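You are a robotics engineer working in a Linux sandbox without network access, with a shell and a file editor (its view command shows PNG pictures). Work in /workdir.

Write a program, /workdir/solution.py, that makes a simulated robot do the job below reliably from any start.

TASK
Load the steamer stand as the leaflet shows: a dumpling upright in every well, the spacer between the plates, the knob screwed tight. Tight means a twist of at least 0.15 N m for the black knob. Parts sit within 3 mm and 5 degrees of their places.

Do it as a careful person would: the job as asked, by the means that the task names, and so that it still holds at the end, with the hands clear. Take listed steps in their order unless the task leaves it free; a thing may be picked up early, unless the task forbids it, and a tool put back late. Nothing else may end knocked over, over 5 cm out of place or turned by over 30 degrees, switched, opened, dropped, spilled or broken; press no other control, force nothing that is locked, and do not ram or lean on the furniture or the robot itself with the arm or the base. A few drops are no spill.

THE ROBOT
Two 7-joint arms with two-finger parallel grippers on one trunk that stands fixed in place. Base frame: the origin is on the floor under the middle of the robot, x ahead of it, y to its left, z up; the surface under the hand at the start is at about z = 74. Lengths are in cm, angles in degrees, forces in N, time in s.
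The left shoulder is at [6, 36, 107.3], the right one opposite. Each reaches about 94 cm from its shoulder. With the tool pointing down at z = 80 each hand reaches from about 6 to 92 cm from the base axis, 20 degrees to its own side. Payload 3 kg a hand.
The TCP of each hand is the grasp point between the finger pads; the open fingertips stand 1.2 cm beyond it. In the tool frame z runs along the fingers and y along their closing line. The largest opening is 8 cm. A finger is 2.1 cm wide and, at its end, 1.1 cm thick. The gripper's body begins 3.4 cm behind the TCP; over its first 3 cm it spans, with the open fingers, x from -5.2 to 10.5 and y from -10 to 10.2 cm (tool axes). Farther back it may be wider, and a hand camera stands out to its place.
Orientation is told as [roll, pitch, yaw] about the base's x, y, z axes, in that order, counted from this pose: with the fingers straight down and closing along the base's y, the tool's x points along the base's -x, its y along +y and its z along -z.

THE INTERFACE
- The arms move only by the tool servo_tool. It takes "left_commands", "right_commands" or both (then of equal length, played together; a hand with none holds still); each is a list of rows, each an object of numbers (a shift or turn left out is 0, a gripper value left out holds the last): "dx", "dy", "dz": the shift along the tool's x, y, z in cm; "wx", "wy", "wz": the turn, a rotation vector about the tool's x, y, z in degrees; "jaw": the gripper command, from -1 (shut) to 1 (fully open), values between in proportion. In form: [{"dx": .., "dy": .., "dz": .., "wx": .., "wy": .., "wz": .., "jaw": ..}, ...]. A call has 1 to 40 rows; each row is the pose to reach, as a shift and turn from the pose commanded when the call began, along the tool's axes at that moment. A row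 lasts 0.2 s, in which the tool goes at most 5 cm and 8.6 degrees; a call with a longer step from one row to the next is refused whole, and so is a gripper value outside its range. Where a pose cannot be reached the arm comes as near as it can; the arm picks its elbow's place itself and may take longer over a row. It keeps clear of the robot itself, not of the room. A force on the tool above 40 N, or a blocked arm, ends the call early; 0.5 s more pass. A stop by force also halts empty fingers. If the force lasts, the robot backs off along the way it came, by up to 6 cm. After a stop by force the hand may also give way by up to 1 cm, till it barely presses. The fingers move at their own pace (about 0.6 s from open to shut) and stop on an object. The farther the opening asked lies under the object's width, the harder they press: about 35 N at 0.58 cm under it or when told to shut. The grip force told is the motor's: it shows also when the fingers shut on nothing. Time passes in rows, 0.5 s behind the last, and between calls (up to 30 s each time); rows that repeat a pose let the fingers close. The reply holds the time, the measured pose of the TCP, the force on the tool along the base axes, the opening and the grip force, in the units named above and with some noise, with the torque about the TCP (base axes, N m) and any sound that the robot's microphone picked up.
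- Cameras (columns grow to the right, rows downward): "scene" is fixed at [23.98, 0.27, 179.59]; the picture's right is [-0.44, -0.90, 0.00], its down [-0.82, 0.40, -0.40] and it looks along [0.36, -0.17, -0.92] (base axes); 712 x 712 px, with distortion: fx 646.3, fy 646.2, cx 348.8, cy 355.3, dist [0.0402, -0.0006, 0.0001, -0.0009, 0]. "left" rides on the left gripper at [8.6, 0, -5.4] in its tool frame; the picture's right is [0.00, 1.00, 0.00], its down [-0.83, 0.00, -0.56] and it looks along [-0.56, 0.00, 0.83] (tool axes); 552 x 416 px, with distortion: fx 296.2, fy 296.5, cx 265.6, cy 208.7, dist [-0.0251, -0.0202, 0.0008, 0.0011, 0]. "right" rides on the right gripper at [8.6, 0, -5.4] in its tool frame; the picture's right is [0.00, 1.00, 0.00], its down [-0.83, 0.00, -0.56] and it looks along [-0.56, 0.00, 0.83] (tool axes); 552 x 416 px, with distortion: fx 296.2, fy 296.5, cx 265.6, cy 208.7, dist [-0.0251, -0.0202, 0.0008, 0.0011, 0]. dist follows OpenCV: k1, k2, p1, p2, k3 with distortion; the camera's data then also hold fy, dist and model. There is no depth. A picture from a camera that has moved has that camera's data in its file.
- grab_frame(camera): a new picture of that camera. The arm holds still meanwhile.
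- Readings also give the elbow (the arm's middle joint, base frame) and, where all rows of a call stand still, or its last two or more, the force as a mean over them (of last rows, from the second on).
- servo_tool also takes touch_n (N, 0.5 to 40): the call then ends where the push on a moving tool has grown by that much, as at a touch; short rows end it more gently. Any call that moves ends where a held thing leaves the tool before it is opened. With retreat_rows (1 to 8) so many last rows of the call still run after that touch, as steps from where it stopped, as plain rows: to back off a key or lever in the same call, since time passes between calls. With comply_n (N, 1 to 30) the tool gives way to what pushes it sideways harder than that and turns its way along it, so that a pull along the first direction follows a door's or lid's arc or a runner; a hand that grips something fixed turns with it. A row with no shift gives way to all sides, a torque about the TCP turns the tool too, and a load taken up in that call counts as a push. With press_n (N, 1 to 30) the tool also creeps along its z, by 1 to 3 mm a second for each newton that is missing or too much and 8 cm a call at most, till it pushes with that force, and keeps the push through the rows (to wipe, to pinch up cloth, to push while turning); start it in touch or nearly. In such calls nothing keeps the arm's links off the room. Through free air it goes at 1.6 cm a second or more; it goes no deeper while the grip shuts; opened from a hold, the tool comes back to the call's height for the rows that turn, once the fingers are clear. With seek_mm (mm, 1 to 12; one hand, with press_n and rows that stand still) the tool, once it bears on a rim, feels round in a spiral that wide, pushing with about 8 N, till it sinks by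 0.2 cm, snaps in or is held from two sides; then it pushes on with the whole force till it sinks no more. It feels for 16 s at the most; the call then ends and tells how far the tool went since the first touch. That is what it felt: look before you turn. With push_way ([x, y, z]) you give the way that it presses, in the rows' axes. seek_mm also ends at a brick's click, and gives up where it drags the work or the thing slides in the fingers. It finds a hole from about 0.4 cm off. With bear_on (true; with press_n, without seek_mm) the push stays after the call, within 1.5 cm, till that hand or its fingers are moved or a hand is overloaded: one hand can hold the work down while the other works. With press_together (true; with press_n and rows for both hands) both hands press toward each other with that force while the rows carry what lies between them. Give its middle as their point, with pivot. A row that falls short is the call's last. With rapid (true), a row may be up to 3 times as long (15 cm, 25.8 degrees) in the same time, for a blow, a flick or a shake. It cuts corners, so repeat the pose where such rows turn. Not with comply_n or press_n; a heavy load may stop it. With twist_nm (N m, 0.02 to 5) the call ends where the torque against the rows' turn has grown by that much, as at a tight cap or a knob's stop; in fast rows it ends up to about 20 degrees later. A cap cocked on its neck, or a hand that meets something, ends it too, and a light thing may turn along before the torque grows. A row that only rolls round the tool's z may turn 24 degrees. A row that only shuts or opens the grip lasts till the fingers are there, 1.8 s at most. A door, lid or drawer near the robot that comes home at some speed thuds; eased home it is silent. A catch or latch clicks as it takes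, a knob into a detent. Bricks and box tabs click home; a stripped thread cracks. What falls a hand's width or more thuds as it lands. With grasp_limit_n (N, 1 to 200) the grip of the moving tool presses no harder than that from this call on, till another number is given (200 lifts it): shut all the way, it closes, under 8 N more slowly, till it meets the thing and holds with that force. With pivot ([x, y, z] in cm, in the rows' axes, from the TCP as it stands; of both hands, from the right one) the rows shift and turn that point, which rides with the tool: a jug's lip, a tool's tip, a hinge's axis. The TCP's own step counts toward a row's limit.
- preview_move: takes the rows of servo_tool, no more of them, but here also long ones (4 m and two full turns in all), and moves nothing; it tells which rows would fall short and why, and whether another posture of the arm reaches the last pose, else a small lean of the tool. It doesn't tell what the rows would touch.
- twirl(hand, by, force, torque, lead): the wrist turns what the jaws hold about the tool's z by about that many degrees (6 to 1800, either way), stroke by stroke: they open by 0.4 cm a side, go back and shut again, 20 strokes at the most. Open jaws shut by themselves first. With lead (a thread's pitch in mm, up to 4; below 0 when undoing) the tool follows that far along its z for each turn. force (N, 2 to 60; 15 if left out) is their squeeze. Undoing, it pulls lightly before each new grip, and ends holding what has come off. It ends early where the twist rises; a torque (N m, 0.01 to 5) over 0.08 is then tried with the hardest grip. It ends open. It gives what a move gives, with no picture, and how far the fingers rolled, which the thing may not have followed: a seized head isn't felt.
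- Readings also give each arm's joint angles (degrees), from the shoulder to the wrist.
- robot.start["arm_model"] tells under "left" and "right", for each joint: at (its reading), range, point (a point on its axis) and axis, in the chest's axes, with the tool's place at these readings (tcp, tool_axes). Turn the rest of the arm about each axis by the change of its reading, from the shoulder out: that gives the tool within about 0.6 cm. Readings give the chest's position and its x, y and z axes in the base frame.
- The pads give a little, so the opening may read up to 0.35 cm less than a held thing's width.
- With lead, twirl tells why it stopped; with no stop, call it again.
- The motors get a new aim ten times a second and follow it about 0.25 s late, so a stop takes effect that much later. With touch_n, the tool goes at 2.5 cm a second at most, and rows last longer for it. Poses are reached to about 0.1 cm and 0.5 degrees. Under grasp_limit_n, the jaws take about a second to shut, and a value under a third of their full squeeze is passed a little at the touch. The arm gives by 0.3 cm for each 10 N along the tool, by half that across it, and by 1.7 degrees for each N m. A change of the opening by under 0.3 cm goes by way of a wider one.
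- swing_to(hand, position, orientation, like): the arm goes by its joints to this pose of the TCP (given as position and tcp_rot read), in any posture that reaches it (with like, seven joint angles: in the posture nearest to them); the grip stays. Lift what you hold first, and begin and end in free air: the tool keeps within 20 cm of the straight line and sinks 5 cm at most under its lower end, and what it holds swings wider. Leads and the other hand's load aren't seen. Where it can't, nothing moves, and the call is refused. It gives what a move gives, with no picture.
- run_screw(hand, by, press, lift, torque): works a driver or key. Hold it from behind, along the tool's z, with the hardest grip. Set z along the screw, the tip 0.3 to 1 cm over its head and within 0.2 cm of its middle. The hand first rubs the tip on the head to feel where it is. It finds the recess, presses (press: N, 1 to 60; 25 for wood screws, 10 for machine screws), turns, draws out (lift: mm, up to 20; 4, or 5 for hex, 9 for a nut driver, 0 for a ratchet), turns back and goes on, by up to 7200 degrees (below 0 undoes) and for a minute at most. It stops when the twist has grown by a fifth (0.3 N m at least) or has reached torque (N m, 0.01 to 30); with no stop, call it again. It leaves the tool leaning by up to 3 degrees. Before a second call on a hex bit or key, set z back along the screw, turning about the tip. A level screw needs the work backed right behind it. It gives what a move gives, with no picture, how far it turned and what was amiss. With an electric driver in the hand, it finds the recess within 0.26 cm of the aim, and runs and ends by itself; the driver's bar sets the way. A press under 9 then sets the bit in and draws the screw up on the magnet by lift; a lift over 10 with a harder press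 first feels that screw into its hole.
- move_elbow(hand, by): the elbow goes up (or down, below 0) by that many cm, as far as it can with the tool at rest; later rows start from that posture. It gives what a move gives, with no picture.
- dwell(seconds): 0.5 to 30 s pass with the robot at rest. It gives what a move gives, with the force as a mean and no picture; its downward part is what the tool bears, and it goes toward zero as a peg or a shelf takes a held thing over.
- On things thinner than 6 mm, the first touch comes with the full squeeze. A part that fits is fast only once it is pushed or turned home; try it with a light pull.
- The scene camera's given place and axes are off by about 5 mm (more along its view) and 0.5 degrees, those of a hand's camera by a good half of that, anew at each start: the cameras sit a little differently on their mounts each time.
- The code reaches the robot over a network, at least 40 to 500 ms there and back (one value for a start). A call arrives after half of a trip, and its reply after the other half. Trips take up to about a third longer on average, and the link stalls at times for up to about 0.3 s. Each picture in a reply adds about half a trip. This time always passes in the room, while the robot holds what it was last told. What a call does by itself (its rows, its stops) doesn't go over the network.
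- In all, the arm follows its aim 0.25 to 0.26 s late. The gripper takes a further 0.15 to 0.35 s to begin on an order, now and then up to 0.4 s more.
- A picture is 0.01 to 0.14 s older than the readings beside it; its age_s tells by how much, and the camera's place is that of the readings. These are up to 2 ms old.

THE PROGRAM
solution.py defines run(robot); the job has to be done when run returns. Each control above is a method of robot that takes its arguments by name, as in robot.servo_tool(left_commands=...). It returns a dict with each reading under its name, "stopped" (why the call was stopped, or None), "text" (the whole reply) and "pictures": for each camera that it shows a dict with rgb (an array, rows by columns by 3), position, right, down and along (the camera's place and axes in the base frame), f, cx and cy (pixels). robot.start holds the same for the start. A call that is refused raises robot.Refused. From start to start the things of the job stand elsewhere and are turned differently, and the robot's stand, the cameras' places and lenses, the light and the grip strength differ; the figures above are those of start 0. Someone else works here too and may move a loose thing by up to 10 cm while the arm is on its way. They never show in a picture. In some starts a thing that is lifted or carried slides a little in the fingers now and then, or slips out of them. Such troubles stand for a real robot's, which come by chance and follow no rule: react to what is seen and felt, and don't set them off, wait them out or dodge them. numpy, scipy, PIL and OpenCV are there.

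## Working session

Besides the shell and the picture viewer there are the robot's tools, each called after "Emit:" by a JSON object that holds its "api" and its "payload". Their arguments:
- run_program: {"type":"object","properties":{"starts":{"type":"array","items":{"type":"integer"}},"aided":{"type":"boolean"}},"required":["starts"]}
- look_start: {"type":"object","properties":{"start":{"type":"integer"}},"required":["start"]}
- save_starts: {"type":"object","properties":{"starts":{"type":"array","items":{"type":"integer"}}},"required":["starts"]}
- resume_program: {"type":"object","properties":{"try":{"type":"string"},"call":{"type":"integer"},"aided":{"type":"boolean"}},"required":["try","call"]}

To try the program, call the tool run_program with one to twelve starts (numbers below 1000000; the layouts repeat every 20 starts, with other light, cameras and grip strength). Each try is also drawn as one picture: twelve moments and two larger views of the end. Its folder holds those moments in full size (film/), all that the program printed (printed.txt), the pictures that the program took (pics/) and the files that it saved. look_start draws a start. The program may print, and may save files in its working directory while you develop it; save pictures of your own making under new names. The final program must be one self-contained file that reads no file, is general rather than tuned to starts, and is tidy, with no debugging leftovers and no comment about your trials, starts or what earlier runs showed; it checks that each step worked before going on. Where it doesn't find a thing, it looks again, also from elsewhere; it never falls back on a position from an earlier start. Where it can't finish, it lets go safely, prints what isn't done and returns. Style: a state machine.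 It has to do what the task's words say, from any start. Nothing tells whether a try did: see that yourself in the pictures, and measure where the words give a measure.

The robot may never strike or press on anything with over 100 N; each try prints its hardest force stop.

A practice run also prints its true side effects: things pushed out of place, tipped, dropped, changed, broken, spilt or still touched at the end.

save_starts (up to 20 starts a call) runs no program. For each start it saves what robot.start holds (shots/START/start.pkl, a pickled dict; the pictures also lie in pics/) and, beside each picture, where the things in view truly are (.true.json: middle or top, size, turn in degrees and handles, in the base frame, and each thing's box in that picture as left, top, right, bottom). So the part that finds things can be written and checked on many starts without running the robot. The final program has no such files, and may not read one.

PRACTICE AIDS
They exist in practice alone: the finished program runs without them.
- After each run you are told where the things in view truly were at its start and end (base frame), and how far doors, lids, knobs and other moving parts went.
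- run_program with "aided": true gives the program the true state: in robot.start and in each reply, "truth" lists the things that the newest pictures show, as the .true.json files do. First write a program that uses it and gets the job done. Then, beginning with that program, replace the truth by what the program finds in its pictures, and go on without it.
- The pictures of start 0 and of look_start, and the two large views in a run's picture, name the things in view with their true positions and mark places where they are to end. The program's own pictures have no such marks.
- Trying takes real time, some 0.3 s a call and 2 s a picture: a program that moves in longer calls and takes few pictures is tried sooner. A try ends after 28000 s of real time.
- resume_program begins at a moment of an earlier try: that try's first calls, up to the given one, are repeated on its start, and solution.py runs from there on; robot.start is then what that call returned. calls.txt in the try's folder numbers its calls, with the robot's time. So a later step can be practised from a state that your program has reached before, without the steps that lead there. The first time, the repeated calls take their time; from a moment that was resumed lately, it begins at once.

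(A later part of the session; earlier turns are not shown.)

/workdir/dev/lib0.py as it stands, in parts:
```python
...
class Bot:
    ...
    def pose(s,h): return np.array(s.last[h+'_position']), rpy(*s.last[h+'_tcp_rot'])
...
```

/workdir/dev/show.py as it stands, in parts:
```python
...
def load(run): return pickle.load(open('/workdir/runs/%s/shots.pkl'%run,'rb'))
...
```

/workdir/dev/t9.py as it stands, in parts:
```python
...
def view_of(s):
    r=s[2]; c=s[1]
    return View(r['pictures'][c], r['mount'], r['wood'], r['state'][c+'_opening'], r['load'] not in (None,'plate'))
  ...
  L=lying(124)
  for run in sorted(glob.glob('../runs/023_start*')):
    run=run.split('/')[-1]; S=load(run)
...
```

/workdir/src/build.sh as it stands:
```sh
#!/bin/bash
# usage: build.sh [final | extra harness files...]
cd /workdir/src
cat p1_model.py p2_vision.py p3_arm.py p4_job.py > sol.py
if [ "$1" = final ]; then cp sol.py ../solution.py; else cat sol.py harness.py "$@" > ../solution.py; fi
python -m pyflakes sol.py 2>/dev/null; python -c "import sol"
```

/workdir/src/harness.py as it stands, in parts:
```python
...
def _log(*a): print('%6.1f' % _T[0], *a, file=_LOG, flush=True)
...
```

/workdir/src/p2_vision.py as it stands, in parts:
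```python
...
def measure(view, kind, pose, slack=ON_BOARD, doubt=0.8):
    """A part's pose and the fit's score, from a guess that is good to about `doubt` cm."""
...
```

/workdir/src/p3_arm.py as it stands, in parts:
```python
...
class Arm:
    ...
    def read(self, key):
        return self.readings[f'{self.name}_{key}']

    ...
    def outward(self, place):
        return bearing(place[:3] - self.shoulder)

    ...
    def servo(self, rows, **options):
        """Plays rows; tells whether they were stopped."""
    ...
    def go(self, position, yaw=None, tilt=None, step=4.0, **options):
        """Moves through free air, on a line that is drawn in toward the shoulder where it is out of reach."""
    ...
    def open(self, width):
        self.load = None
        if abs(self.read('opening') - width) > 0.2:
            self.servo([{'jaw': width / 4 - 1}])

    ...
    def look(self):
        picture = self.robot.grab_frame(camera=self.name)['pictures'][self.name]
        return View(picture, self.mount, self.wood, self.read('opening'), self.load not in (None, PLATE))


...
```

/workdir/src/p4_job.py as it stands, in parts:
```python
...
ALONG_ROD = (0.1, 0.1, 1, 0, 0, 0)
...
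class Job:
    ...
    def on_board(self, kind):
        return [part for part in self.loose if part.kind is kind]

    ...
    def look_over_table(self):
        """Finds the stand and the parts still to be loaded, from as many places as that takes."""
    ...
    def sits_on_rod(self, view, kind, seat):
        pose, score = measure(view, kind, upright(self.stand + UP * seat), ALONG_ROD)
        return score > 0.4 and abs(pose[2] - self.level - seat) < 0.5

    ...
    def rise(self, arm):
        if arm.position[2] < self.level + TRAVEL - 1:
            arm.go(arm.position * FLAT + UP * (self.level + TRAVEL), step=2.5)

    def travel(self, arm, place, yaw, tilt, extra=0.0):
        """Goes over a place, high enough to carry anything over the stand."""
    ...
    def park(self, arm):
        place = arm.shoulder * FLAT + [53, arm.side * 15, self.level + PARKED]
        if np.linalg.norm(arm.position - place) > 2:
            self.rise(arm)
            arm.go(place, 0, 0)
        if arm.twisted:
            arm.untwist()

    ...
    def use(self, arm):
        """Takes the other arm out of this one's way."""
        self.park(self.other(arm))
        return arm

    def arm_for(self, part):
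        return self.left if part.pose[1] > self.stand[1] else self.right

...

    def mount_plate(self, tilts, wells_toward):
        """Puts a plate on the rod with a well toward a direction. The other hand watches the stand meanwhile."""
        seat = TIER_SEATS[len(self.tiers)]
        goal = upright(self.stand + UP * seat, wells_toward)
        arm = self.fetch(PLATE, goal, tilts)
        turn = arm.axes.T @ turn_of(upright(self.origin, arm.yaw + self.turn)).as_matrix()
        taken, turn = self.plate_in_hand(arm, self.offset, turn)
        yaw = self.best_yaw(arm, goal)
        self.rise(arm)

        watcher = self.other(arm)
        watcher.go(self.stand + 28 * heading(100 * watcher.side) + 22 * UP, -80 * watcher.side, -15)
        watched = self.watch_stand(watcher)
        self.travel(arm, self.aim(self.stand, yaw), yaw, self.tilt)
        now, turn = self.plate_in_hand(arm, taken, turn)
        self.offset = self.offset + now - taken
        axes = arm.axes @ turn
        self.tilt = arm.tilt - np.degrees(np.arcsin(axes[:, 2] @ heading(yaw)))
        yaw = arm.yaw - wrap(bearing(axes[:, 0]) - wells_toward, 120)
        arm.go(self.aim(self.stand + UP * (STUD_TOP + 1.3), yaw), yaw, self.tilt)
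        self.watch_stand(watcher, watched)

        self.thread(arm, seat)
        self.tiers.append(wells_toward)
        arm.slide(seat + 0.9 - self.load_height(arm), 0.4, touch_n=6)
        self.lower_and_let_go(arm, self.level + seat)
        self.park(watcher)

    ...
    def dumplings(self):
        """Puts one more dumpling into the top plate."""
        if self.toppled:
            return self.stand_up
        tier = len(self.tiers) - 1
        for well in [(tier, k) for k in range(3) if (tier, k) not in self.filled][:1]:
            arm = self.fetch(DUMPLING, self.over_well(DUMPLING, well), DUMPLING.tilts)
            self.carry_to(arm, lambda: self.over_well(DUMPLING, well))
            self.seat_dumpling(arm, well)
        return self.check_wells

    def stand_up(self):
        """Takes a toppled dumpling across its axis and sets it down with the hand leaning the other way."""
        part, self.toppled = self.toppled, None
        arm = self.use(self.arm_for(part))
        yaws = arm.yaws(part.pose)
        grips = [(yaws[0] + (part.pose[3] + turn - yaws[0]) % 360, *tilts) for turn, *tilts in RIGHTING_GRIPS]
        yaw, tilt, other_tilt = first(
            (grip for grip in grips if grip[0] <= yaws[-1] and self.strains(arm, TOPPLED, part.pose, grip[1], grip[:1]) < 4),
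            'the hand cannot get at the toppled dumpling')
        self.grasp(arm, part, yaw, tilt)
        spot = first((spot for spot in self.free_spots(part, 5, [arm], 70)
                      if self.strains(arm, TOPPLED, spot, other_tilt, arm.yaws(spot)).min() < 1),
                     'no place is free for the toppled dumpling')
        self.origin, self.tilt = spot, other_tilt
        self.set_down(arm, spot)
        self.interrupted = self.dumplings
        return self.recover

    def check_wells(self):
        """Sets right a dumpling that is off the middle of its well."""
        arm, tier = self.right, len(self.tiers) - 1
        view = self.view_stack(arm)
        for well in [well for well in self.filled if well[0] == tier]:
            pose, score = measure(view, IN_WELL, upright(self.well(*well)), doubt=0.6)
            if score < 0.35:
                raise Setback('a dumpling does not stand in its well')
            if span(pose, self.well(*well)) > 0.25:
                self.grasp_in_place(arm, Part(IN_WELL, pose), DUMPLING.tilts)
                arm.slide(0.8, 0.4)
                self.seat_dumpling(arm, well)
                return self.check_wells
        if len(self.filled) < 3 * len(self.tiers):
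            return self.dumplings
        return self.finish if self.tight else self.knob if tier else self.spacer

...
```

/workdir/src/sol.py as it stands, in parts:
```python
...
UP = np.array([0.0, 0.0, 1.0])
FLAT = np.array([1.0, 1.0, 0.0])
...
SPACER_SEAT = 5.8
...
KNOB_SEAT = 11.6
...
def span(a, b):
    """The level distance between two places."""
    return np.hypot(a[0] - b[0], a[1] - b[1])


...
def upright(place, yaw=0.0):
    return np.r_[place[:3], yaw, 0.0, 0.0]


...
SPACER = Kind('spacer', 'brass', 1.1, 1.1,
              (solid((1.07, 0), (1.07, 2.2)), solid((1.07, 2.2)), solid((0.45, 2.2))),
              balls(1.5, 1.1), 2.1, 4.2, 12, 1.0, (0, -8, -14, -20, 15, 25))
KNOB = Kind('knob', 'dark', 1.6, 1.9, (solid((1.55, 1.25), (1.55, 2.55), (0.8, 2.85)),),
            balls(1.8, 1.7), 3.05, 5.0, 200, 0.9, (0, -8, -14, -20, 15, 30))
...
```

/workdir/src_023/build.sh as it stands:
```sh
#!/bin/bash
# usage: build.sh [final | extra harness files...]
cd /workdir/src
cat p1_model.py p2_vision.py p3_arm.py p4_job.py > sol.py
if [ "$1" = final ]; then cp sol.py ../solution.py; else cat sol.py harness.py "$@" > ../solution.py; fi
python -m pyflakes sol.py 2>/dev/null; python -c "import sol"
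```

```bash
cd /workdir/src && python - <<'E'
s=open('p4_job.py').read()
a=s.index("    def stand_up(self):"); b=s.index("    def check_wells(self):")
body=s[a:b]; s=s[:a]+s[b:]
body=body.replace("""        self.interrupted = self.dumplings
        return self.recover
""","")
s=s.replace("    def mount_plate(self",body+"    def mount_plate(self")
s=s.replace("""            return self.stand_up
""","""            self.stand_up()
            self.look_over_table()
""")
open('p4_job.py','w').write(s)
E
./build.sh; cd ../dev; cat > t10.py <<'E'
from t9 import *
for run in sorted(glob.glob('../runs/023_start*')+glob.glob('../runs/018_start*')):
    run=run.split('/')[-1]; S=load(run); txt=''
    for i,s in enumerate(S):
        if not s[0].endswith('view_stack/look'): continue
        T=s[2]['truth']; st=[t for t in T if t['name'].endswith('stand')]
        if not st: continue
        stand=np.r_[st[0]['centre'][:2],75.0]; v=view_of(s)
        on=lambda n:[t for t in T if t['name'].endswith(n) and span(t['centre'],stand)<1]
        if len(on('plate'))==1 and s[1]=='right':
            p,sc=measure(v,SPACER,upright(stand+UP*SPACER_SEAT),ALONG_ROD); txt+=' S%d %.2f/%.2f'%(len(on('spacer')),sc,p[2]-75-SPACER_SEAT)
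        if len(on('plate'))==2:
            p,sc=measure(v,KNOB,upright(stand+UP*KNOB_SEAT),ALONG_ROD); txt+=' K%d %.2f/%.2f'%(len(on('knob')),sc,p[2]-75-KNOB_SEAT)
    print(run,txt)
E
python t10.py; grep -h "MEAS seat_of" ../runs/023_start*/log.txt | awk '{for(i=1;i<=NF;i++) if($i=="score") s=$(i+1); print $NF, s}' | awk '{k=($1>10)?"top":"up"; a[k]=a[k]" "$2} END{for(k in a) print k,a[k]}' | python -c "
import sys,numpy as np
for l in sys.stdin:
    k,*v=l.split(); v=np.sort(np.float32(v)); print(k,len(v),v[:15],np.median(v))"
```

```text
018_start0  S0 0.45/-0.31 S0 0.51/-0.45 S0 0.41/0.37 S1 0.92/0.17 K0 0.31/0.57 K0 0.29/0.69 K0 0.23/0.58 K0 0.38/0.51 K1 0.85/0.23 K1 0.86/0.24
018_start3  S0 0.45/0.87 S0 0.57/0.06 S0 0.37/0.17 S1 0.94/0.23 K0 0.29/0.62 K0 0.20/0.57 K0 0.18/0.18 K0 0.26/0.75 K0 0.29/0.59 K1 0.82/0.11 K1 0.82/0.11
023_start1  S0 0.39/-0.25 S0 0.57/-0.41 S0 0.47/-0.15 S1 0.90/-0.06 K0 0.28/0.75 K0 0.29/0.37 K0 0.29/0.42 K0 0.38/0.11 K0 0.22/0.45
023_start10  S0 0.51/-0.31 S0 0.49/0.44 S0 0.49/-0.06 S0 0.57/-0.11 S1 0.90/0.23 K0 0.29/0.59 K0 0.26/0.48 K0 0.38/0.57 K0 0.50/-0.21 K1 0.94/0.07 K1 0.91/0.05
023_start12  S0 0.43/-0.28 S0 0.45/0.07 S0 0.45/0.32 S1 0.90/0.02 K0 0.20/0.28 K0 0.47/-0.27 K0 0.31/0.58 K0 0.24/0.42 K1 0.89/0.15 K1 0.91/0.18
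023_start13  S0 0.39/0.26 S0 0.49/-0.00 S0 0.43/-0.14 S1 0.94/-0.06 K0 0.25/0.61 K0 0.29/0.49 K0 0.20/0.66 K0 0.32/0.39 K1 1.00/0.15
023_start14  S0 0.41/0.08 S0 0.47/0.42 S0 0.49/-0.24 S1 0.94/0.21 K0 0.29/0.92 K0 0.32/0.40 K0 0.31/0.61 K0 0.35/0.41
023_start2  S0 0.40/-0.21 S0 0.49/0.29 S0 0.47/-0.68 S1 0.96/0.07 K0 0.24/0.40 K0 0.28/1.20 K0 0.28/0.86 K0 0.30/0.27 K0 0.35/0.16 K1 1.00/0.06
023_start4 
023_start5  S0 0.34/0.09 S0 0.57/0.78 S0 0.45/0.06 S0 0.43/0.33 S1 0.91/0.05 K0 0.15/0.51 K0 0.21/0.50 K0 0.26/0.97 K0 0.45/-0.09
023_start6  S0 0.47/-0.52 S0 0.51/0.02 S0 0.57/-0.27 S0 0.47/-0.15 S1 0.92/0.19 K0 0.29/0.79 K0 0.17/0.45 K0 0.29/0.44 K0 0.31/0.59
023_start7  S0 0.35/0.03 S0 0.43/-0.26 S0 0.41/0.19 S1 0.92/0.12 K0 0.26/0.44 K0 0.24/-0.02 K0 0.23/0.37 K0 0.31/0.80 K0 0.19/0.63 K0 0.35/-0.36 K1 0.79/0.03 K1 0.94/-0.01
023_start8  S0 0.38/0.14 S0 0.45/0.43 S0 0.49/-0.51 S1 0.85/0.08 K0 0.25/0.57 K0 0.33/0.45 K0 0.35/0.66 K0 0.24/0.54
023_start9  S0 0.36/-0.33 S0 0.37/0.61 S0 0.40/-0.24 S1 0.88/-0.04 K0 0.29/0.92 K0 0.40/0.71 K0 0.31/0.62 K0 0.32/0.15
up 148 [0.61 0.62 0.68 0.68 0.68 0.68 0.69 0.69 0.69 0.69 0.71 0.71 0.72 0.72
 0.73] 0.86
top 5 [0.5  0.69 0.72 0.73 0.93] 0.72
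```

```bash
cd /workdir/src && sed -i 's/return score > 0.4 and abs(pose\[2\] - self.level - seat) < 0.5/return score > 0.68 and abs(pose[2] - self.level - seat) < 0.5/' p4_job.py && ./build.sh
```

```text
(no output)
```

Emit:
{"api": "run_program", "payload": {"starts": [1,5,6,12,4,11], "aided": true}}

```text
start 1: the program ran to its end; ended at 370 s after 198 calls; force stops 0; side effects: none; picture: runs/025_start1/film.png
truly, at the start (base frame, cm): steamer stand middle [61.0, 2.0, 81.4], turned -90.0 degrees; steamer plate middle [74.5, 19.0, 76.8], turned -90.0 degrees; rice dumpling middle [53.1, -12.2, 76.9], turned 6.0 degrees; rice dumpling middle [53.8, -21.8, 76.9], turned -133.0 degrees; rice dumpling middle [53.1, -30.9, 76.9], turned 37.0 degrees; steamer plate middle [58.0, 29.0, 76.8], turned -90.0 degrees; rice dumpling middle [65.0, -14.0, 76.9], turned -90.0 degrees; rice dumpling middle [64.7, -21.8, 76.9], turned 121.0 degrees; rice dumpling middle [65.0, -33.0, 76.9], turned -16.0 degrees; brass spacer middle [77.0, -14.0, 76.1], turned -90.0 degrees; black knob middle [77.0, 37.0, 76.4], turned -90.0 degrees; brown board middle [66.0, 2.0, 74.5], turned -90.0 degrees
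truly, at the end (base frame, cm): steamer stand middle [61.2, 1.8, 81.4], turned -90.0 degrees; steamer plate middle [74.5, 19.0, 76.8], turned -90.0 degrees; rice dumpling middle [60.8, 6.3, 79.5], turned 133.0 degrees; rice dumpling middle [53.8, -21.8, 76.9], turned -133.0 degrees; rice dumpling middle [53.1, -30.9, 76.9], turned 37.0 degrees; steamer plate middle [61.3, 1.8, 79.0], turned 6.0 degrees; rice dumpling middle [57.5, -1.0, 79.5], turned 25.0 degrees; rice dumpling middle [65.6, -0.1, 79.5], turned 117.0 degrees; rice dumpling middle [65.0, -33.0, 76.9], turned -16.0 degrees; brass spacer middle [77.0, -14.0, 76.1], turned -90.0 degrees; black knob middle [77.0, 37.0, 76.4], turned -90.0 degrees; brown board middle [66.0, 2.0, 74.5], turned -90.0 degrees; orange t-shirt middle [58.8, 61.2, 77.8]; blue plastic basin middle [69.5, 60.7, 76.5], turned -90.0 degrees; checked towel middle [79.3, 61.5, 76.9]; steamer stand leaflet middle [95.5, -18.6, 87.3], turned -88.0 degrees
dumplings: the dumpling has moved
dumplings: the dumpling slipped out of the fingers
^^^^^^^^^^^^^^^^^^^^^^^^^^^
  File "solution.py", line 851, in take
    grip = self.plan(arm, part, goal[:3], tilts)
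  File "solution.py", line 787, in plan
    total = self.strains(arm, part.kind, part.pose, tilt, here) + 0.08 * rank
            ~~~~~~~~~~~~^^^^^^^^^^^^^^^^^^^^^^^^^^^^^^^^^^^^^^^
  File "solution.py", line 774, in strains
    obstacles = self.obstacles(place)
  File "solution.py", line 598, in obstacles
    parts += [Part(STAND, self.stand)] + [Part(SPACER, self.stand + UP * SPACER_SEAT)] * self.spacer_on
                                         ~~~~~~~~~~~~~~~~~~~~~~~~~~~~~~~~~~~~~~~~~~~~~~^~~~~~~~~~~~~~~~
TypeError: can't multiply sequence by non-int of type 'numpy.bool'

start 5: the program ran to its end; ended at 364 s after 195 calls; force stops 0; side effects: none; picture: runs/025_start5/film.png
truly, at the start (base frame, cm): steamer stand middle [66.6, 5.8, 81.4], turned -137.0 degrees; steamer plate middle [81.4, 23.7, 76.8], turned 4.0 degrees; rice dumpling middle [60.0, -9.0, 76.9], turned -90.0 degrees; rice dumpling middle [60.0, -18.5, 76.9], turned -53.0 degrees; rice dumpling middle [60.0, -28.0, 76.9], turned -16.0 degrees; steamer plate middle [63.0, 34.0, 76.8], turned -90.0 degrees; rice dumpling middle [70.0, -9.0, 76.9], turned -90.0 degrees; rice dumpling middle [70.0, -16.9, 76.9], turned -30.0 degrees; rice dumpling middle [70.0, -28.0, 76.9], turned -16.0 degrees; brass spacer middle [81.0, -7.1, 76.1], turned 76.0 degrees; black knob middle [80.9, 41.8, 76.4], turned -15.0 degrees; brown board middle [71.0, 7.0, 74.5], turned -90.0 degrees
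truly, at the end (base frame, cm): steamer stand middle [66.8, 5.9, 81.4], turned -137.0 degrees; steamer plate middle [81.4, 23.7, 76.8], turned 4.0 degrees; rice dumpling middle [60.0, -9.0, 76.9], turned -90.0 degrees; rice dumpling middle [60.0, -18.5, 76.9], turned -53.0 degrees; rice dumpling middle [60.0, -28.0, 76.9], turned -16.0 degrees; steamer plate middle [66.8, 5.8, 79.0], turned 5.0 degrees; rice dumpling middle [65.1, -6.4, 76.4], turned -39.0 degrees; rice dumpling middle [70.0, -16.9, 76.9], turned -30.0 degrees; rice dumpling middle [70.0, -28.0, 76.9], turned -16.0 degrees; brass spacer middle [81.0, -7.1, 76.1], turned 76.0 degrees; black knob middle [80.9, 41.8, 76.4], turned -15.0 degrees; orange t-shirt middle [63.8, 66.2, 77.8]; blue plastic basin middle [74.5, 65.7, 76.5], turned -90.0 degrees; checked towel middle [84.3, 66.5, 76.9]
dumplings: the dumpling slipped out of the fingers
dumplings: the dumpling slipped out of the fingers
dumplings: the dumpling lies on its side
dumplings: the hand cannot get at the toppled dumpling
dumplings: the dumpling lies on its side
dumplings: the hand cannot get at the toppled dumpling
dumplings: the dumpling lies on its side
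dumplings: the hand cannot get at the toppled dumpling
dumplings: the dumpling lies on its side
Not done. Still to be loaded: plate (1), knob (1), spacer (1), dumpling (6). The knob is not tight.

start 6: the program ran to its end; ended at 263 s after 139 calls; force stops 0; side effects: none; picture: runs/025_start6/film.png
truly, at the start (base frame, cm): steamer stand middle [61.2, 7.7, 81.4], turned -90.0 degrees; steamer plate middle [74.7, 24.7, 76.8], turned -90.0 degrees; rice dumpling middle [55.2, -8.3, 76.9], turned -90.0 degrees; rice dumpling middle [56.3, -17.4, 76.9], turned -57.0 degrees; rice dumpling middle [55.2, -27.3, 76.9], turned -16.0 degrees; steamer plate middle [58.2, 34.7, 76.8], turned -90.0 degrees; rice dumpling middle [65.2, -8.3, 76.9], turned -90.0 degrees; rice dumpling middle [65.2, -17.8, 76.9], turned -53.0 degrees; rice dumpling middle [66.3, -26.2, 76.9], turned 33.0 degrees; brass spacer middle [78.8, -7.1, 76.1], turned -120.0 degrees; black knob middle [77.9, 37.6, 76.4], turned 104.0 degrees; brown board middle [66.2, 7.7, 74.5], turned -90.0 degrees
truly, at the end (base frame, cm): steamer stand middle [61.2, 7.8, 81.4], turned -90.0 degrees; steamer plate middle [74.7, 24.7, 76.8], turned -90.0 degrees; rice dumpling middle [57.5, 4.8, 79.5], turned 69.0 degrees; rice dumpling middle [65.6, 6.0, 79.5], turned -102.0 degrees; rice dumpling middle [55.2, -27.3, 76.9], turned -16.0 degrees; steamer plate middle [61.2, 7.8, 79.0], turned 8.0 degrees; rice dumpling middle [60.6, 12.3, 79.5], turned 26.0 degrees; rice dumpling middle [65.2, -17.8, 76.9], turned -53.0 degrees; rice dumpling middle [66.3, -26.2, 76.9], turned 33.0 degrees; brass spacer middle [78.8, -7.1, 76.1], turned -120.0 degrees; black knob middle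 [77.9, 37.6, 76.4], turned 104.0 degrees; brown board middle [66.2, 7.7, 74.5], turned -90.0 degrees; orange t-shirt middle [58.9, 66.2, 77.8]; blue plastic basin middle [69.5, 65.7, 76.5], turned -90.0 degrees; steamer stand leaflet middle [97.8, -16.8, 87.3], turned -93.0 degrees
^^^^^^^^^^^^^^^^^^^^^^^^^^^
  File "solution.py", line 851, in take
    grip = self.plan(arm, part, goal[:3], tilts)
  File "solution.py", line 787, in plan
    total = self.strains(arm, part.kind, part.pose, tilt, here) + 0.08 * rank
            ~~~~~~~~~~~~^^^^^^^^^^^^^^^^^^^^^^^^^^^^^^^^^^^^^^^
  File "solution.py", line 774, in strains
    obstacles = self.obstacles(place)
  File "solution.py", line 598, in obstacles
    parts += [Part(STAND, self.stand)] + [Part(SPACER, self.stand + UP * SPACER_SEAT)] * self.spacer_on
                                         ~~~~~~~~~~~~~~~~~~~~~~~~~~~~~~~~~~~~~~~~~~~~~~^~~~~~~~~~~~~~~~
TypeError: can't multiply sequence by non-int of type 'numpy.bool'

start 12: the program ran to its end; ended at 309 s after 174 calls; force stops 0; side effects: none; picture: runs/025_start12/film.png
truly, at the start (base frame, cm): steamer stand middle [59.5, 2.2, 81.4], turned -77.0 degrees; steamer plate middle [74.5, 19.0, 76.8], turned -90.0 degrees; rice dumpling middle [55.0, -14.0, 76.9], turned -90.0 degrees; rice dumpling middle [55.0, -23.5, 76.9], turned -53.0 degrees; rice dumpling middle [55.0, -33.0, 76.9], turned -16.0 degrees; steamer plate middle [58.0, 29.0, 76.8], turned -90.0 degrees; rice dumpling middle [65.0, -12.2, 76.9], turned -44.0 degrees; rice dumpling middle [65.0, -23.5, 76.9], turned -53.0 degrees; rice dumpling middle [65.0, -33.0, 76.9], turned -16.0 degrees; brass spacer middle [77.0, -14.0, 76.1], turned -90.0 degrees; black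 knob middle [77.0, 37.0, 76.4], turned -90.0 degrees; brown board middle [66.0, 2.0, 74.5], turned -90.0 degrees
truly, at the end (base frame, cm): steamer stand middle [59.7, 2.2, 81.4], turned -77.0 degrees; steamer plate middle [74.5, 19.0, 76.8], turned -90.0 degrees; rice dumpling middle [56.1, -0.5, 79.5], turned -8.0 degrees; rice dumpling middle [64.0, 0.2, 79.5], turned -85.0 degrees; rice dumpling middle [55.0, -33.0, 76.9], turned -16.0 degrees; steamer plate middle [59.7, 2.2, 79.0], turned 6.0 degrees; rice dumpling middle [59.3, 6.8, 79.5], turned 73.0 degrees; rice dumpling middle [65.0, -23.5, 76.9], turned -53.0 degrees; rice dumpling middle [65.0, -33.0, 76.9], turned -16.0 degrees; brass spacer middle [77.0, -14.0, 76.1], turned -90.0 degrees; black knob middle [77.0, 37.0, 76.4], turned -90.0 degrees; brown board middle [66.0, 2.0, 74.5], turned -90.0 degrees; orange t-shirt middle [58.9, 61.2, 77.8]; blue plastic basin middle [69.5, 60.7, 76.5], turned -90.0 degrees; checked towel middle [79.3, 61.5, 76.9]
dumplings: the dumpling has moved
^^^^^^^^^^^^^^^^^^^^^^^^^^^
  File "solution.py", line 851, in take
    grip = self.plan(arm, part, goal[:3], tilts)
  File "solution.py", line 787, in plan
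    total = self.strains(arm, part.kind, part.pose, tilt, here) + 0.08 * rank
            ~~~~~~~~~~~~^^^^^^^^^^^^^^^^^^^^^^^^^^^^^^^^^^^^^^^
  File "solution.py", line 774, in strains
    obstacles = self.obstacles(place)
  File "solution.py", line 598, in obstacles
    parts += [Part(STAND, self.stand)] + [Part(SPACER, self.stand + UP * SPACER_SEAT)] * self.spacer_on
                                         ~~~~~~~~~~~~~~~~~~~~~~~~~~~~~~~~~~~~~~~~~~~~~~^~~~~~~~~~~~~~~~
TypeError: can't multiply sequence by non-int of type 'numpy.bool'

start 4: the program ran to its end; ended at 463 s after 246 calls; force stops 0; side effects: none; picture: runs/025_start4/film.png
truly, at the start (base frame, cm): steamer stand middle [71.7, 1.9, 81.4], turned -90.0 degrees; steamer plate middle [85.1, 18.9, 76.8], turned -90.0 degrees; rice dumpling middle [65.7, -14.1, 76.9], turned -90.0 degrees; rice dumpling middle [65.4, -25.5, 76.9], turned 130.0 degrees; rice dumpling middle [65.8, -33.1, 76.9], turned -16.0 degrees; steamer plate middle [68.6, 28.9, 76.8], turned -90.0 degrees; rice dumpling middle [75.7, -14.1, 76.9], turned -90.0 degrees; rice dumpling middle [75.8, -23.6, 76.9], turned -53.0 degrees; rice dumpling middle [75.8, -33.1, 76.9], turned -16.0 degrees; brass spacer middle [87.7, -14.1, 76.1], turned -90.0 degrees; black knob middle [86.3, 34.1, 76.4], turned -111.0 degrees; brown board middle [76.7, 1.9, 74.5], turned -90.0 degrees
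truly, at the end (base frame, cm): steamer stand middle [71.8, 1.9, 81.4], turned -90.0 degrees; steamer plate middle [85.1, 18.9, 76.8], turned -90.0 degrees; rice dumpling middle [67.8, -0.5, 79.5], turned 76.0 degrees; rice dumpling middle [65.4, -25.5, 76.9], turned 130.0 degrees; rice dumpling middle [65.8, -33.1, 76.9], turned -16.0 degrees; steamer plate middle [71.8, 1.8, 79.0], turned 120.0 degrees; rice dumpling middle [71.9, 6.3, 79.5], turned 106.0 degrees; rice dumpling middle [75.8, -0.6, 79.5], turned -57.0 degrees; rice dumpling middle [75.8, -33.1, 76.9], turned -16.0 degrees; brass spacer middle [87.7, -14.1, 76.1], turned -90.0 degrees; black knob middle [86.3, 34.1, 76.4], turned -111.0 degrees; brown board middle [76.7, 1.9, 74.5], turned -90.0 degrees; orange t-shirt middle [68.8, 61.2, 77.8]; blue plastic basin middle [79.5, 60.7, 76.5], turned -90.0 degrees; steamer stand leaflet middle [109.4, -20.4, 87.3], turned -80.0 degrees
lower_plate: the plate slipped out of the fingers
lower_plate: the plate had to be brought to a better place first
lower_plate: the plate slipped out of the fingers
lower_plate: the plate slipped out of the fingers
^^^^^^^^^^^^^^^^^^^^^^^^^^^
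  File "solution.py", line 851, in take
    grip = self.plan(arm, part, goal[:3], tilts)
  File "solution.py", line 787, in plan
    total = self.strains(arm, part.kind, part.pose, tilt, here) + 0.08 * rank
            ~~~~~~~~~~~~^^^^^^^^^^^^^^^^^^^^^^^^^^^^^^^^^^^^^^^
  File "solution.py", line 774, in strains
    obstacles = self.obstacles(place)
  File "solution.py", line 598, in obstacles
    parts += [Part(STAND, self.stand)] + [Part(SPACER, self.stand + UP * SPACER_SEAT)] * self.spacer_on
                                         ~~~~~~~~~~~~~~~~~~~~~~~~~~~~~~~~~~~~~~~~~~~~~~^~~~~~~~~~~~~~~~
TypeError: can't multiply sequence by non-int of type 'numpy.bool'

start 11: the program ran to its end; ended at 290 s after 171 calls; force stops 0; side effects: none; picture: runs/025_start11/film.png
truly, at the start (base frame, cm): steamer stand middle [56.0, 2.0, 81.4], turned -90.0 degrees; steamer plate middle [69.5, 19.0, 76.8], turned -90.0 degrees; rice dumpling middle [49.2, -15.2, 76.9], turned -36.0 degrees; rice dumpling middle [50.0, -23.5, 76.9], turned -53.0 degrees; rice dumpling middle [50.0, -33.0, 76.9], turned -16.0 degrees; steamer plate middle [53.0, 29.0, 76.8], turned -90.0 degrees; rice dumpling middle [61.8, -14.3, 76.9], turned -148.0 degrees; rice dumpling middle [60.0, -23.5, 76.9], turned -53.0 degrees; rice dumpling middle [61.1, -34.1, 76.9], turned 79.0 degrees; brass spacer middle [72.0, -14.0, 76.1], turned -90.0 degrees; black knob middle [71.8, 38.7, 76.4], turned -136.0 degrees; brown board middle [61.0, 2.0, 74.5], turned -90.0 degrees
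truly, at the end (base frame, cm): steamer stand middle [56.0, 2.1, 81.4], turned -90.0 degrees; steamer plate middle [69.5, 19.0, 76.8], turned -90.0 degrees; rice dumpling middle [52.3, -0.8, 79.5], turned 136.0 degrees; rice dumpling middle [50.0, -23.5, 76.9], turned -53.0 degrees; rice dumpling middle [50.0, -33.0, 76.9], turned -16.0 degrees; steamer plate middle [56.1, 2.1, 79.0], turned 7.0 degrees; rice dumpling middle [55.6, 6.7, 79.5], turned -29.0 degrees; rice dumpling middle [60.3, 0.3, 79.5], turned -53.0 degrees; rice dumpling middle [61.1, -34.1, 76.9], turned 79.0 degrees; brass spacer middle [72.0, -14.0, 76.1], turned -90.0 degrees; black knob middle [71.8, 38.7, 76.4], turned -136.0 degrees; brown board middle [61.0, 2.0, 74.5], turned -90.0 degrees; orange t-shirt middle [53.8, 61.2, 77.8]; blue plastic basin middle [64.5, 60.7, 76.5], turned -90.0 degrees; checked towel middle [74.3, 61.5, 76.9]; steamer stand leaflet middle [91.4, -17.5, 87.3], turned -87.0 degrees
^^^^^^^^^^^^^^^^^^^^^^^^^^^
  File "solution.py", line 851, in take
    grip = self.plan(arm, part, goal[:3], tilts)
  File "solution.py", line 787, in plan
    total = self.strains(arm, part.kind, part.pose, tilt, here) + 0.08 * rank
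            ~~~~~~~~~~~~^^^^^^^^^^^^^^^^^^^^^^^^^^^^^^^^^^^^^^^
  File "solution.py", line 774, in strains
    obstacles = self.obstacles(place)
  File "solution.py", line 598, in obstacles
    parts += [Part(STAND, self.stand)] + [Part(SPACER, self.stand + UP * SPACER_SEAT)] * self.spacer_on
                                         ~~~~~~~~~~~~~~~~~~~~~~~~~~~~~~~~~~~~~~~~~~~~~~^~~~~~~~~~~~~~~~
TypeError: can't multiply sequence by non-int of type 'numpy.bool'
```

```bash
cd /workdir/dev && for s in 4 5 1; do echo == $s; grep -B3 "SETBACK.*slipped" ../runs/025_start$s/log.txt | grep -v "PIC\|MEAS" | sed -e 's/ J \[[^]]*\] E[0-9]*//; s/, /,/g; s/  */ /g; s/lower_plate\/mount_plate/LP/' | cut -c1-260; done; ./lg 025_start5 195 290 170 | grep -v " [lr] " ; cat ../runs/025_start4/calls.txt | head -5
```

```text
== 4
 104.4 l LP/fetch/shift/take/grasp/grip [68.47,28.84,77.79] [0.1,-0.2,-46.1] F [0.0,0.6,0.6] Tz -0.02 op 1.9 ff 40.8 
 106.9 l LP/fetch/shift/set_down/travel/rise/go [68.54,28.96,92.51] [0.1,-0.2,-46.1] F [-0.5,0.2,-0.4] Tz 0.03 op 0.01 ff 32.0 HELD [ 0.03 -0.38 15.71] tilt 0 yaw -31 ['stopped in row 8 (left hand): the held thing left the tool; the commanded pose is now the m
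 106.9 SETBACK the plate slipped out of the fingers LP/fetch/shift/set_down/travel/rise/go
--
 209.5 l LP/rise/go [68.34,28.59,92.58] [-0.1,51.6,-86.4] F [-0.2,0.0,0.4] Tz 0.01 op 0.02 ff 32.5 HELD [-12.18 0.1 10.04] tilt 0 yaw 35 ['stopped in row 8 (left hand): the held thing left the tool; the commanded pose is now the measured one']
 209.5 SETBACK the plate slipped out of the fingers LP/rise/go
--
 252.1 l LP/rise/go [68.49,28.59,90.95] [0.3,51.9,-96.6] F [-0.8,0.4,1.6] Tz -0.02 op 0.0 ff 31.7 HELD [-11.14 -0.14 8.73] tilt 0 yaw 40 ['stopped in row 7 (left hand): the held thing left the tool; the commanded pose is now the measured one']
 252.1 SETBACK the plate slipped out of the fingers LP/rise/go
== 5
 158.1 r dumplings/fetch/take/grasp/grip [69.96,-9.1,77.01] [0.1,15.3,72.8] F [-0.6,0.2,0.2] Tz 0.03 op 3.68 ff 5.0 
 160.6 r dumplings/carry_to/travel/rise/go [70.04,-9.05,92.66] [0.0,15.2,72.8] F [0.2,-0.3,-0.5] Tz 0.02 op 3.68 ff 5.0 HELD [-0.08 -0.04 0.04] tilt 0 yaw -163 
 162.6 r dumplings/carry_to/travel/go [66.82,7.32,92.4] [0.4,15.2,110.7] F [-1.4,3.0,-0.9] Tz -0.02 op 2.09 ff 0.0 HELD [ 6.75 1.67 17.91] tilt 0 yaw 154 ['heard: thud','stopped in row 8 (right hand): the held thing left the tool; the commanded pose is now the
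 162.6 SETBACK the dumpling slipped out of the fingers dumplings/carry_to/travel/go
--
 193.6 TOPPLED? None 3 truth tilt 0
 197.0 r dumplings/fetch/take/grasp/grip [69.08,-3.71,76.97] [0.1,21.8,-63.2] F [-0.1,-0.2,-0.6] Tz 0.04 op 3.57 ff 7.3 
 199.7 r dumplings/carry_to/travel/rise/go [69.13,-3.98,92.62] [0.1,22.1,-62.9] F [0.1,0.5,0.0] Tz -0.01 op 2.13 ff 0.1 HELD [-6.4 -4.72 14.9 ] tilt 124 yaw 24 ['heard: thud','stopped in row 9 (right hand): the held thing left the tool; the commanded pose is n
 199.7 SETBACK the dumpling slipped out of the fingers dumplings/carry_to/travel/rise/go
== 1
 263.3 TOPPLED? None 3 truth tilt 0
 266.6 r dumplings/fetch/take/grasp/grip [65.01,-14.14,76.91] [0.3,14.7,70.4] F [0.3,0.1,-0.5] Tz 0.0 op 3.67 ff 5.6 
 268.7 r dumplings/carry_to/travel/rise/go [64.91,-14.11,89.47] [0.0,14.8,70.6] F [0.1,0.2,0.4] Tz 0.05 op 2.5 ff 0.0 HELD [-3.41 -0.55 12.1 ] tilt 0 yaw -160 ['stopped in row 7 (right hand): the held thing left the tool; the commanded pose is now the measured
 268.7 SETBACK the dumpling slipped out of the fingers dumplings/carry_to/travel/rise/go
 199.7 SETBACK the dumpling slipped out of the fingers d/carry_to/travel/rise/go
 205.6 PIC 33 left recover/look_over_table/look
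 209.6 PIC 34 right recover/look_over_table/look
 221.9 PIC 35 right d/sight/look
 221.9 MEAS sight dumpling [65.48 -6.04 75.04 0. 0. 0. ] score 0.63 from guess 0.06 ERR [0.38 0.36 1.84] yaw 0.0 tilt 124
 224.4 PIC 36 right d/grasp/look
 224.4 MEAS grasp dumpling [65.41 -6.06 75.04 0. 0. 0. ] score 0.50 from guess 0.07 ERR [0.31 0.34 1.84] yaw 0.0 tilt 124
 228.5 PIC 37 right d/grasp/look
 228.5 MEAS grasp dumpling [65.31 -6.11 75.04 0. 0. 0. ] score 0.49 from guess 0.11 ERR [0.21 0.29 1.84] yaw 0.0 tilt 124
 228.5 TOPPLED? [ 65.39 -6.25 75.04 207.4 0. 0. ] 3 truth tilt 124
 228.5 SETBACK the dumpling lies on its side d/grasp
 237.3 PIC 38 left recover/look_over_table/look
 241.0 PIC 39 right recover/look_over_table/look
 247.0 SETBACK the hand cannot get at the toppled dumpling d/stand_up/first
 249.4 PIC 40 left recover/look_over_table/look
 251.9 PIC 41 right recover/look_over_table/look
 263.9 PIC 42 right d/sight/look
 263.9 MEAS sight dumpling [65.49 -6.03 75.04 0. 0. 0. ] score 0.67 from guess 0.07 ERR [0.39 0.37 1.84] yaw 0.0 tilt 124
 266.5 PIC 43 right d/grasp/look
 266.5 MEAS grasp dumpling [65.42 -6.07 75.04 0. 0. 0. ] score 0.37 from guess 0.08 ERR [0.32 0.33 1.84] yaw 0.0 tilt 124
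 270.7 PIC 44 right d/grasp/look
 270.7 MEAS grasp dumpling [65.36 -6.1 75.04 0. 0. 0. ] score 0.51 from guess 0.07 ERR [0.26 0.3 1.84] yaw 0.0 tilt 124
 270.7 TOPPLED? [ 65.43 -6.23 75.04 207.59 0. 0. ] 3 truth tilt 124
 270.7 SETBACK the dumpling lies on its side d/grasp
 279.4 PIC 45 left recover/look_over_table/look
 283.2 PIC 46 right recover/look_over_table/look
 289.4 SETBACK the hand cannot get at the toppled dumpling d/stand_up/first
1 2.6 s servo_tool
2 5.1 s servo_tool
3 7.5 s servo_tool
4 7.6 s grab_frame
5 10.2 s servo_tool
```

```bash
cd /workdir/src && sed -i 's/return score > 0.68 and abs(pose\[2\] - self.level - seat) < 0.5/return bool(score > 0.68 and abs(pose[2] - self.level - seat) < 0.5)/' p4_job.py && cat > x_drop.py <<'E'

# experiment: how things land
def _truth(job, arm, name, near):
    arm.look()
    ts=[t for t in _TRUTH[0] if t['name'].endswith(name)]
    return min(ts,key=lambda t:span(t['centre'],near)) if ts else None
def _drops(job):
    rng=np.random.default_rng(int(abs(job.stand[0]*100)))
    for kind in (KNOB, SPACER):
        part=job.on_board(kind)[0]; arm=job.use(job.arm_for(part)); pos=part.pose[:3].copy()
        home=job.stand+([2,27,0] if kind is KNOB else [12,-12,0])
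        for n in range(7):
            try:
                yaw=arm.outward(pos)+rng.uniform(-40,40)
                arm.open(5.2); job.travel(arm,pos,yaw,0)
                t=_truth(job,arm,kind.name,pos)
                if not t:
                    arm.go(pos*FLAT+UP*115,0,0); t=_truth(job,arm,kind.name,pos)
                    _log('LANDED far',kind.name,t)
                    if not t: break
                    pos=np.array(t['centre']); continue
                c=np.array(t['centre']); _log('LANDED',kind.name,t,'from',pos)
                if c[2]<70: break
                pos=c
                job.travel(arm,pos,yaw,0); arm.look()
                p=c*FLAT+UP*(job.level+1.2+0.4)
                arm.go(p+5*UP); arm.look(); arm.go(p,step=1,touch_n=5); arm.look()
                arm.servo([{'jaw':-1}],grasp_limit_n=kind.squeeze); _log('   width',arm.read('opening'))
                job.rise(arm); _log('   after rise',arm.read('opening'))
                job.travel(arm,home,yaw,rng.uniform(-15,15) if n else 0); _log('   after carry',arm.read('opening'))
                if arm.read('opening')>1: pos=home
                arm.open(5.2); arm.servo([{}]*10)
            except Setback as e:
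                job.rise(arm)
        job.park(arm)
def _hook(job):
    job.dumplings=lambda: _drops(job)
    job.dumplings.__name__='drops'
E
./build.sh x_drop.py
```

```text
(no output)
```

Emit:
{"api": "run_program", "payload": {"starts": [1,5,12], "aided": true}}

```text
start 1: the program ran to its end; ended at 429 s after 271 calls; force stops 0; side effects: stand spacer was dropped, not set down; picture: runs/026_start1/film.png
truly, at the start (base frame, cm): steamer stand middle [61.0, 2.0, 81.4], turned -90.0 degrees; steamer plate middle [74.5, 19.0, 76.8], turned -90.0 degrees; rice dumpling middle [53.1, -12.2, 76.9], turned 6.0 degrees; rice dumpling middle [53.8, -21.8, 76.9], turned -133.0 degrees; rice dumpling middle [53.1, -30.9, 76.9], turned 37.0 degrees; steamer plate middle [58.0, 29.0, 76.8], turned -90.0 degrees; rice dumpling middle [65.0, -14.0, 76.9], turned -90.0 degrees; rice dumpling middle [64.7, -21.8, 76.9], turned 121.0 degrees; rice dumpling middle [65.0, -33.0, 76.9], turned -16.0 degrees; brass spacer middle [77.0, -14.0, 76.1], turned -90.0 degrees; black knob middle [77.0, 37.0, 76.4], turned -90.0 degrees; brown board middle [66.0, 2.0, 74.5], turned -90.0 degrees
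truly, at the end (base frame, cm): steamer stand middle [58.1, 11.2, 81.4], turned -90.0 degrees; steamer plate middle [74.5, 19.0, 76.8], turned -90.0 degrees; rice dumpling middle [53.1, -12.2, 76.9], turned 6.0 degrees; rice dumpling middle [53.8, -21.8, 76.9], turned -133.0 degrees; rice dumpling middle [53.1, -30.9, 76.9], turned 37.0 degrees; steamer plate middle [58.0, 11.3, 79.0], turned -108.0 degrees; rice dumpling middle [65.0, -14.0, 76.9], turned -90.0 degrees; rice dumpling middle [64.7, -21.8, 76.9], turned 121.0 degrees; rice dumpling middle [65.0, -33.0, 76.9], turned -16.0 degrees; brass spacer middle [69.3, -1.1, 76.1], turned -100.0 degrees; black knob middle [61.7, 32.9, 76.4], turned -127.0 degrees; orange t-shirt middle [58.8, 61.2, 77.8]; blue plastic basin middle [69.5, 60.7, 76.5], turned -90.0 degrees; checked towel middle [79.3, 61.5, 76.9]
calibrate: the stand has moved

start 5: the program ran to its end; ended at 400 s after 265 calls; force stops 0; side effects: none; picture: runs/026_start5/film.png
truly, at the start (base frame, cm): steamer stand middle [66.6, 5.8, 81.4], turned -137.0 degrees; steamer plate middle [81.4, 23.7, 76.8], turned 4.0 degrees; rice dumpling middle [60.0, -9.0, 76.9], turned -90.0 degrees; rice dumpling middle [60.0, -18.5, 76.9], turned -53.0 degrees; rice dumpling middle [60.0, -28.0, 76.9], turned -16.0 degrees; steamer plate middle [63.0, 34.0, 76.8], turned -90.0 degrees; rice dumpling middle [70.0, -9.0, 76.9], turned -90.0 degrees; rice dumpling middle [70.0, -16.9, 76.9], turned -30.0 degrees; rice dumpling middle [70.0, -28.0, 76.9], turned -16.0 degrees; brass spacer middle [81.0, -7.1, 76.1], turned 76.0 degrees; black knob middle [80.9, 41.8, 76.4], turned -15.0 degrees; brown board middle [71.0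, 7.0, 74.5], turned -90.0 degrees
truly, at the end (base frame, cm): steamer stand middle [66.8, 6.0, 81.4], turned -137.0 degrees; steamer plate middle [81.4, 23.7, 76.8], turned 4.0 degrees; rice dumpling middle [60.0, -9.0, 76.9], turned -90.0 degrees; rice dumpling middle [60.0, -18.5, 76.9], turned -53.0 degrees; rice dumpling middle [60.0, -28.0, 76.9], turned -16.0 degrees; steamer plate middle [66.7, 6.0, 79.0], turned 5.0 degrees; rice dumpling middle [70.0, -9.0, 76.9], turned -90.0 degrees; rice dumpling middle [70.0, -16.9, 76.9], turned -30.0 degrees; rice dumpling middle [70.0, -28.0, 76.9], turned -16.0 degrees; brass spacer middle [82.1, -7.4, 76.1], turned 90.0 degrees; black knob middle [66.4, 27.8, 76.5], turned -105.0 degrees; orange t-shirt middle [63.8, 66.2, 77.8]; blue plastic basin middle [74.5, 65.7, 76.5], turned -90.0 degrees

start 12: the program ran to its end; ended at 409 s after 267 calls; force stops 0; side effects: stand spacer was dropped, not set down; picture: runs/026_start12/film.png
truly, at the start (base frame, cm): steamer stand middle [59.5, 2.2, 81.4], turned -77.0 degrees; steamer plate middle [74.5, 19.0, 76.8], turned -90.0 degrees; rice dumpling middle [55.0, -14.0, 76.9], turned -90.0 degrees; rice dumpling middle [55.0, -23.5, 76.9], turned -53.0 degrees; rice dumpling middle [55.0, -33.0, 76.9], turned -16.0 degrees; steamer plate middle [58.0, 29.0, 76.8], turned -90.0 degrees; rice dumpling middle [65.0, -12.2, 76.9], turned -44.0 degrees; rice dumpling middle [65.0, -23.5, 76.9], turned -53.0 degrees; rice dumpling middle [65.0, -33.0, 76.9], turned -16.0 degrees; brass spacer middle [77.0, -14.0, 76.1], turned -90.0 degrees; black knob middle [77.0, 37.0, 76.4], turned -90.0 degrees; brown board middle [66.0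, 2.0, 74.5], turned -90.0 degrees
truly, at the end (base frame, cm): steamer stand middle [59.5, 2.2, 81.4], turned -77.0 degrees; steamer plate middle [72.7, 10.9, 76.8], turned -86.0 degrees; rice dumpling middle [55.0, -14.0, 76.9], turned -90.0 degrees; rice dumpling middle [55.0, -23.5, 76.9], turned -53.0 degrees; rice dumpling middle [55.0, -33.0, 76.9], turned -16.0 degrees; steamer plate middle [59.6, 2.2, 79.0], turned 5.0 degrees; rice dumpling middle [65.0, -12.2, 76.9], turned -44.0 degrees; rice dumpling middle [65.0, -23.5, 76.9], turned -53.0 degrees; rice dumpling middle [65.0, -33.0, 76.9], turned -16.0 degrees; brass spacer middle [71.4, -9.7, 76.1], turned -97.0 degrees; black knob middle [62.5, 29.3, 76.4], turned 33.0 degrees; orange t-shirt middle [58.9, 61.2, 77.8]; blue plastic basin middle [69.5, 60.7, 76.5], turned -90.0 degrees; checked towel middle [79.3, 61.5, 76.9]
```

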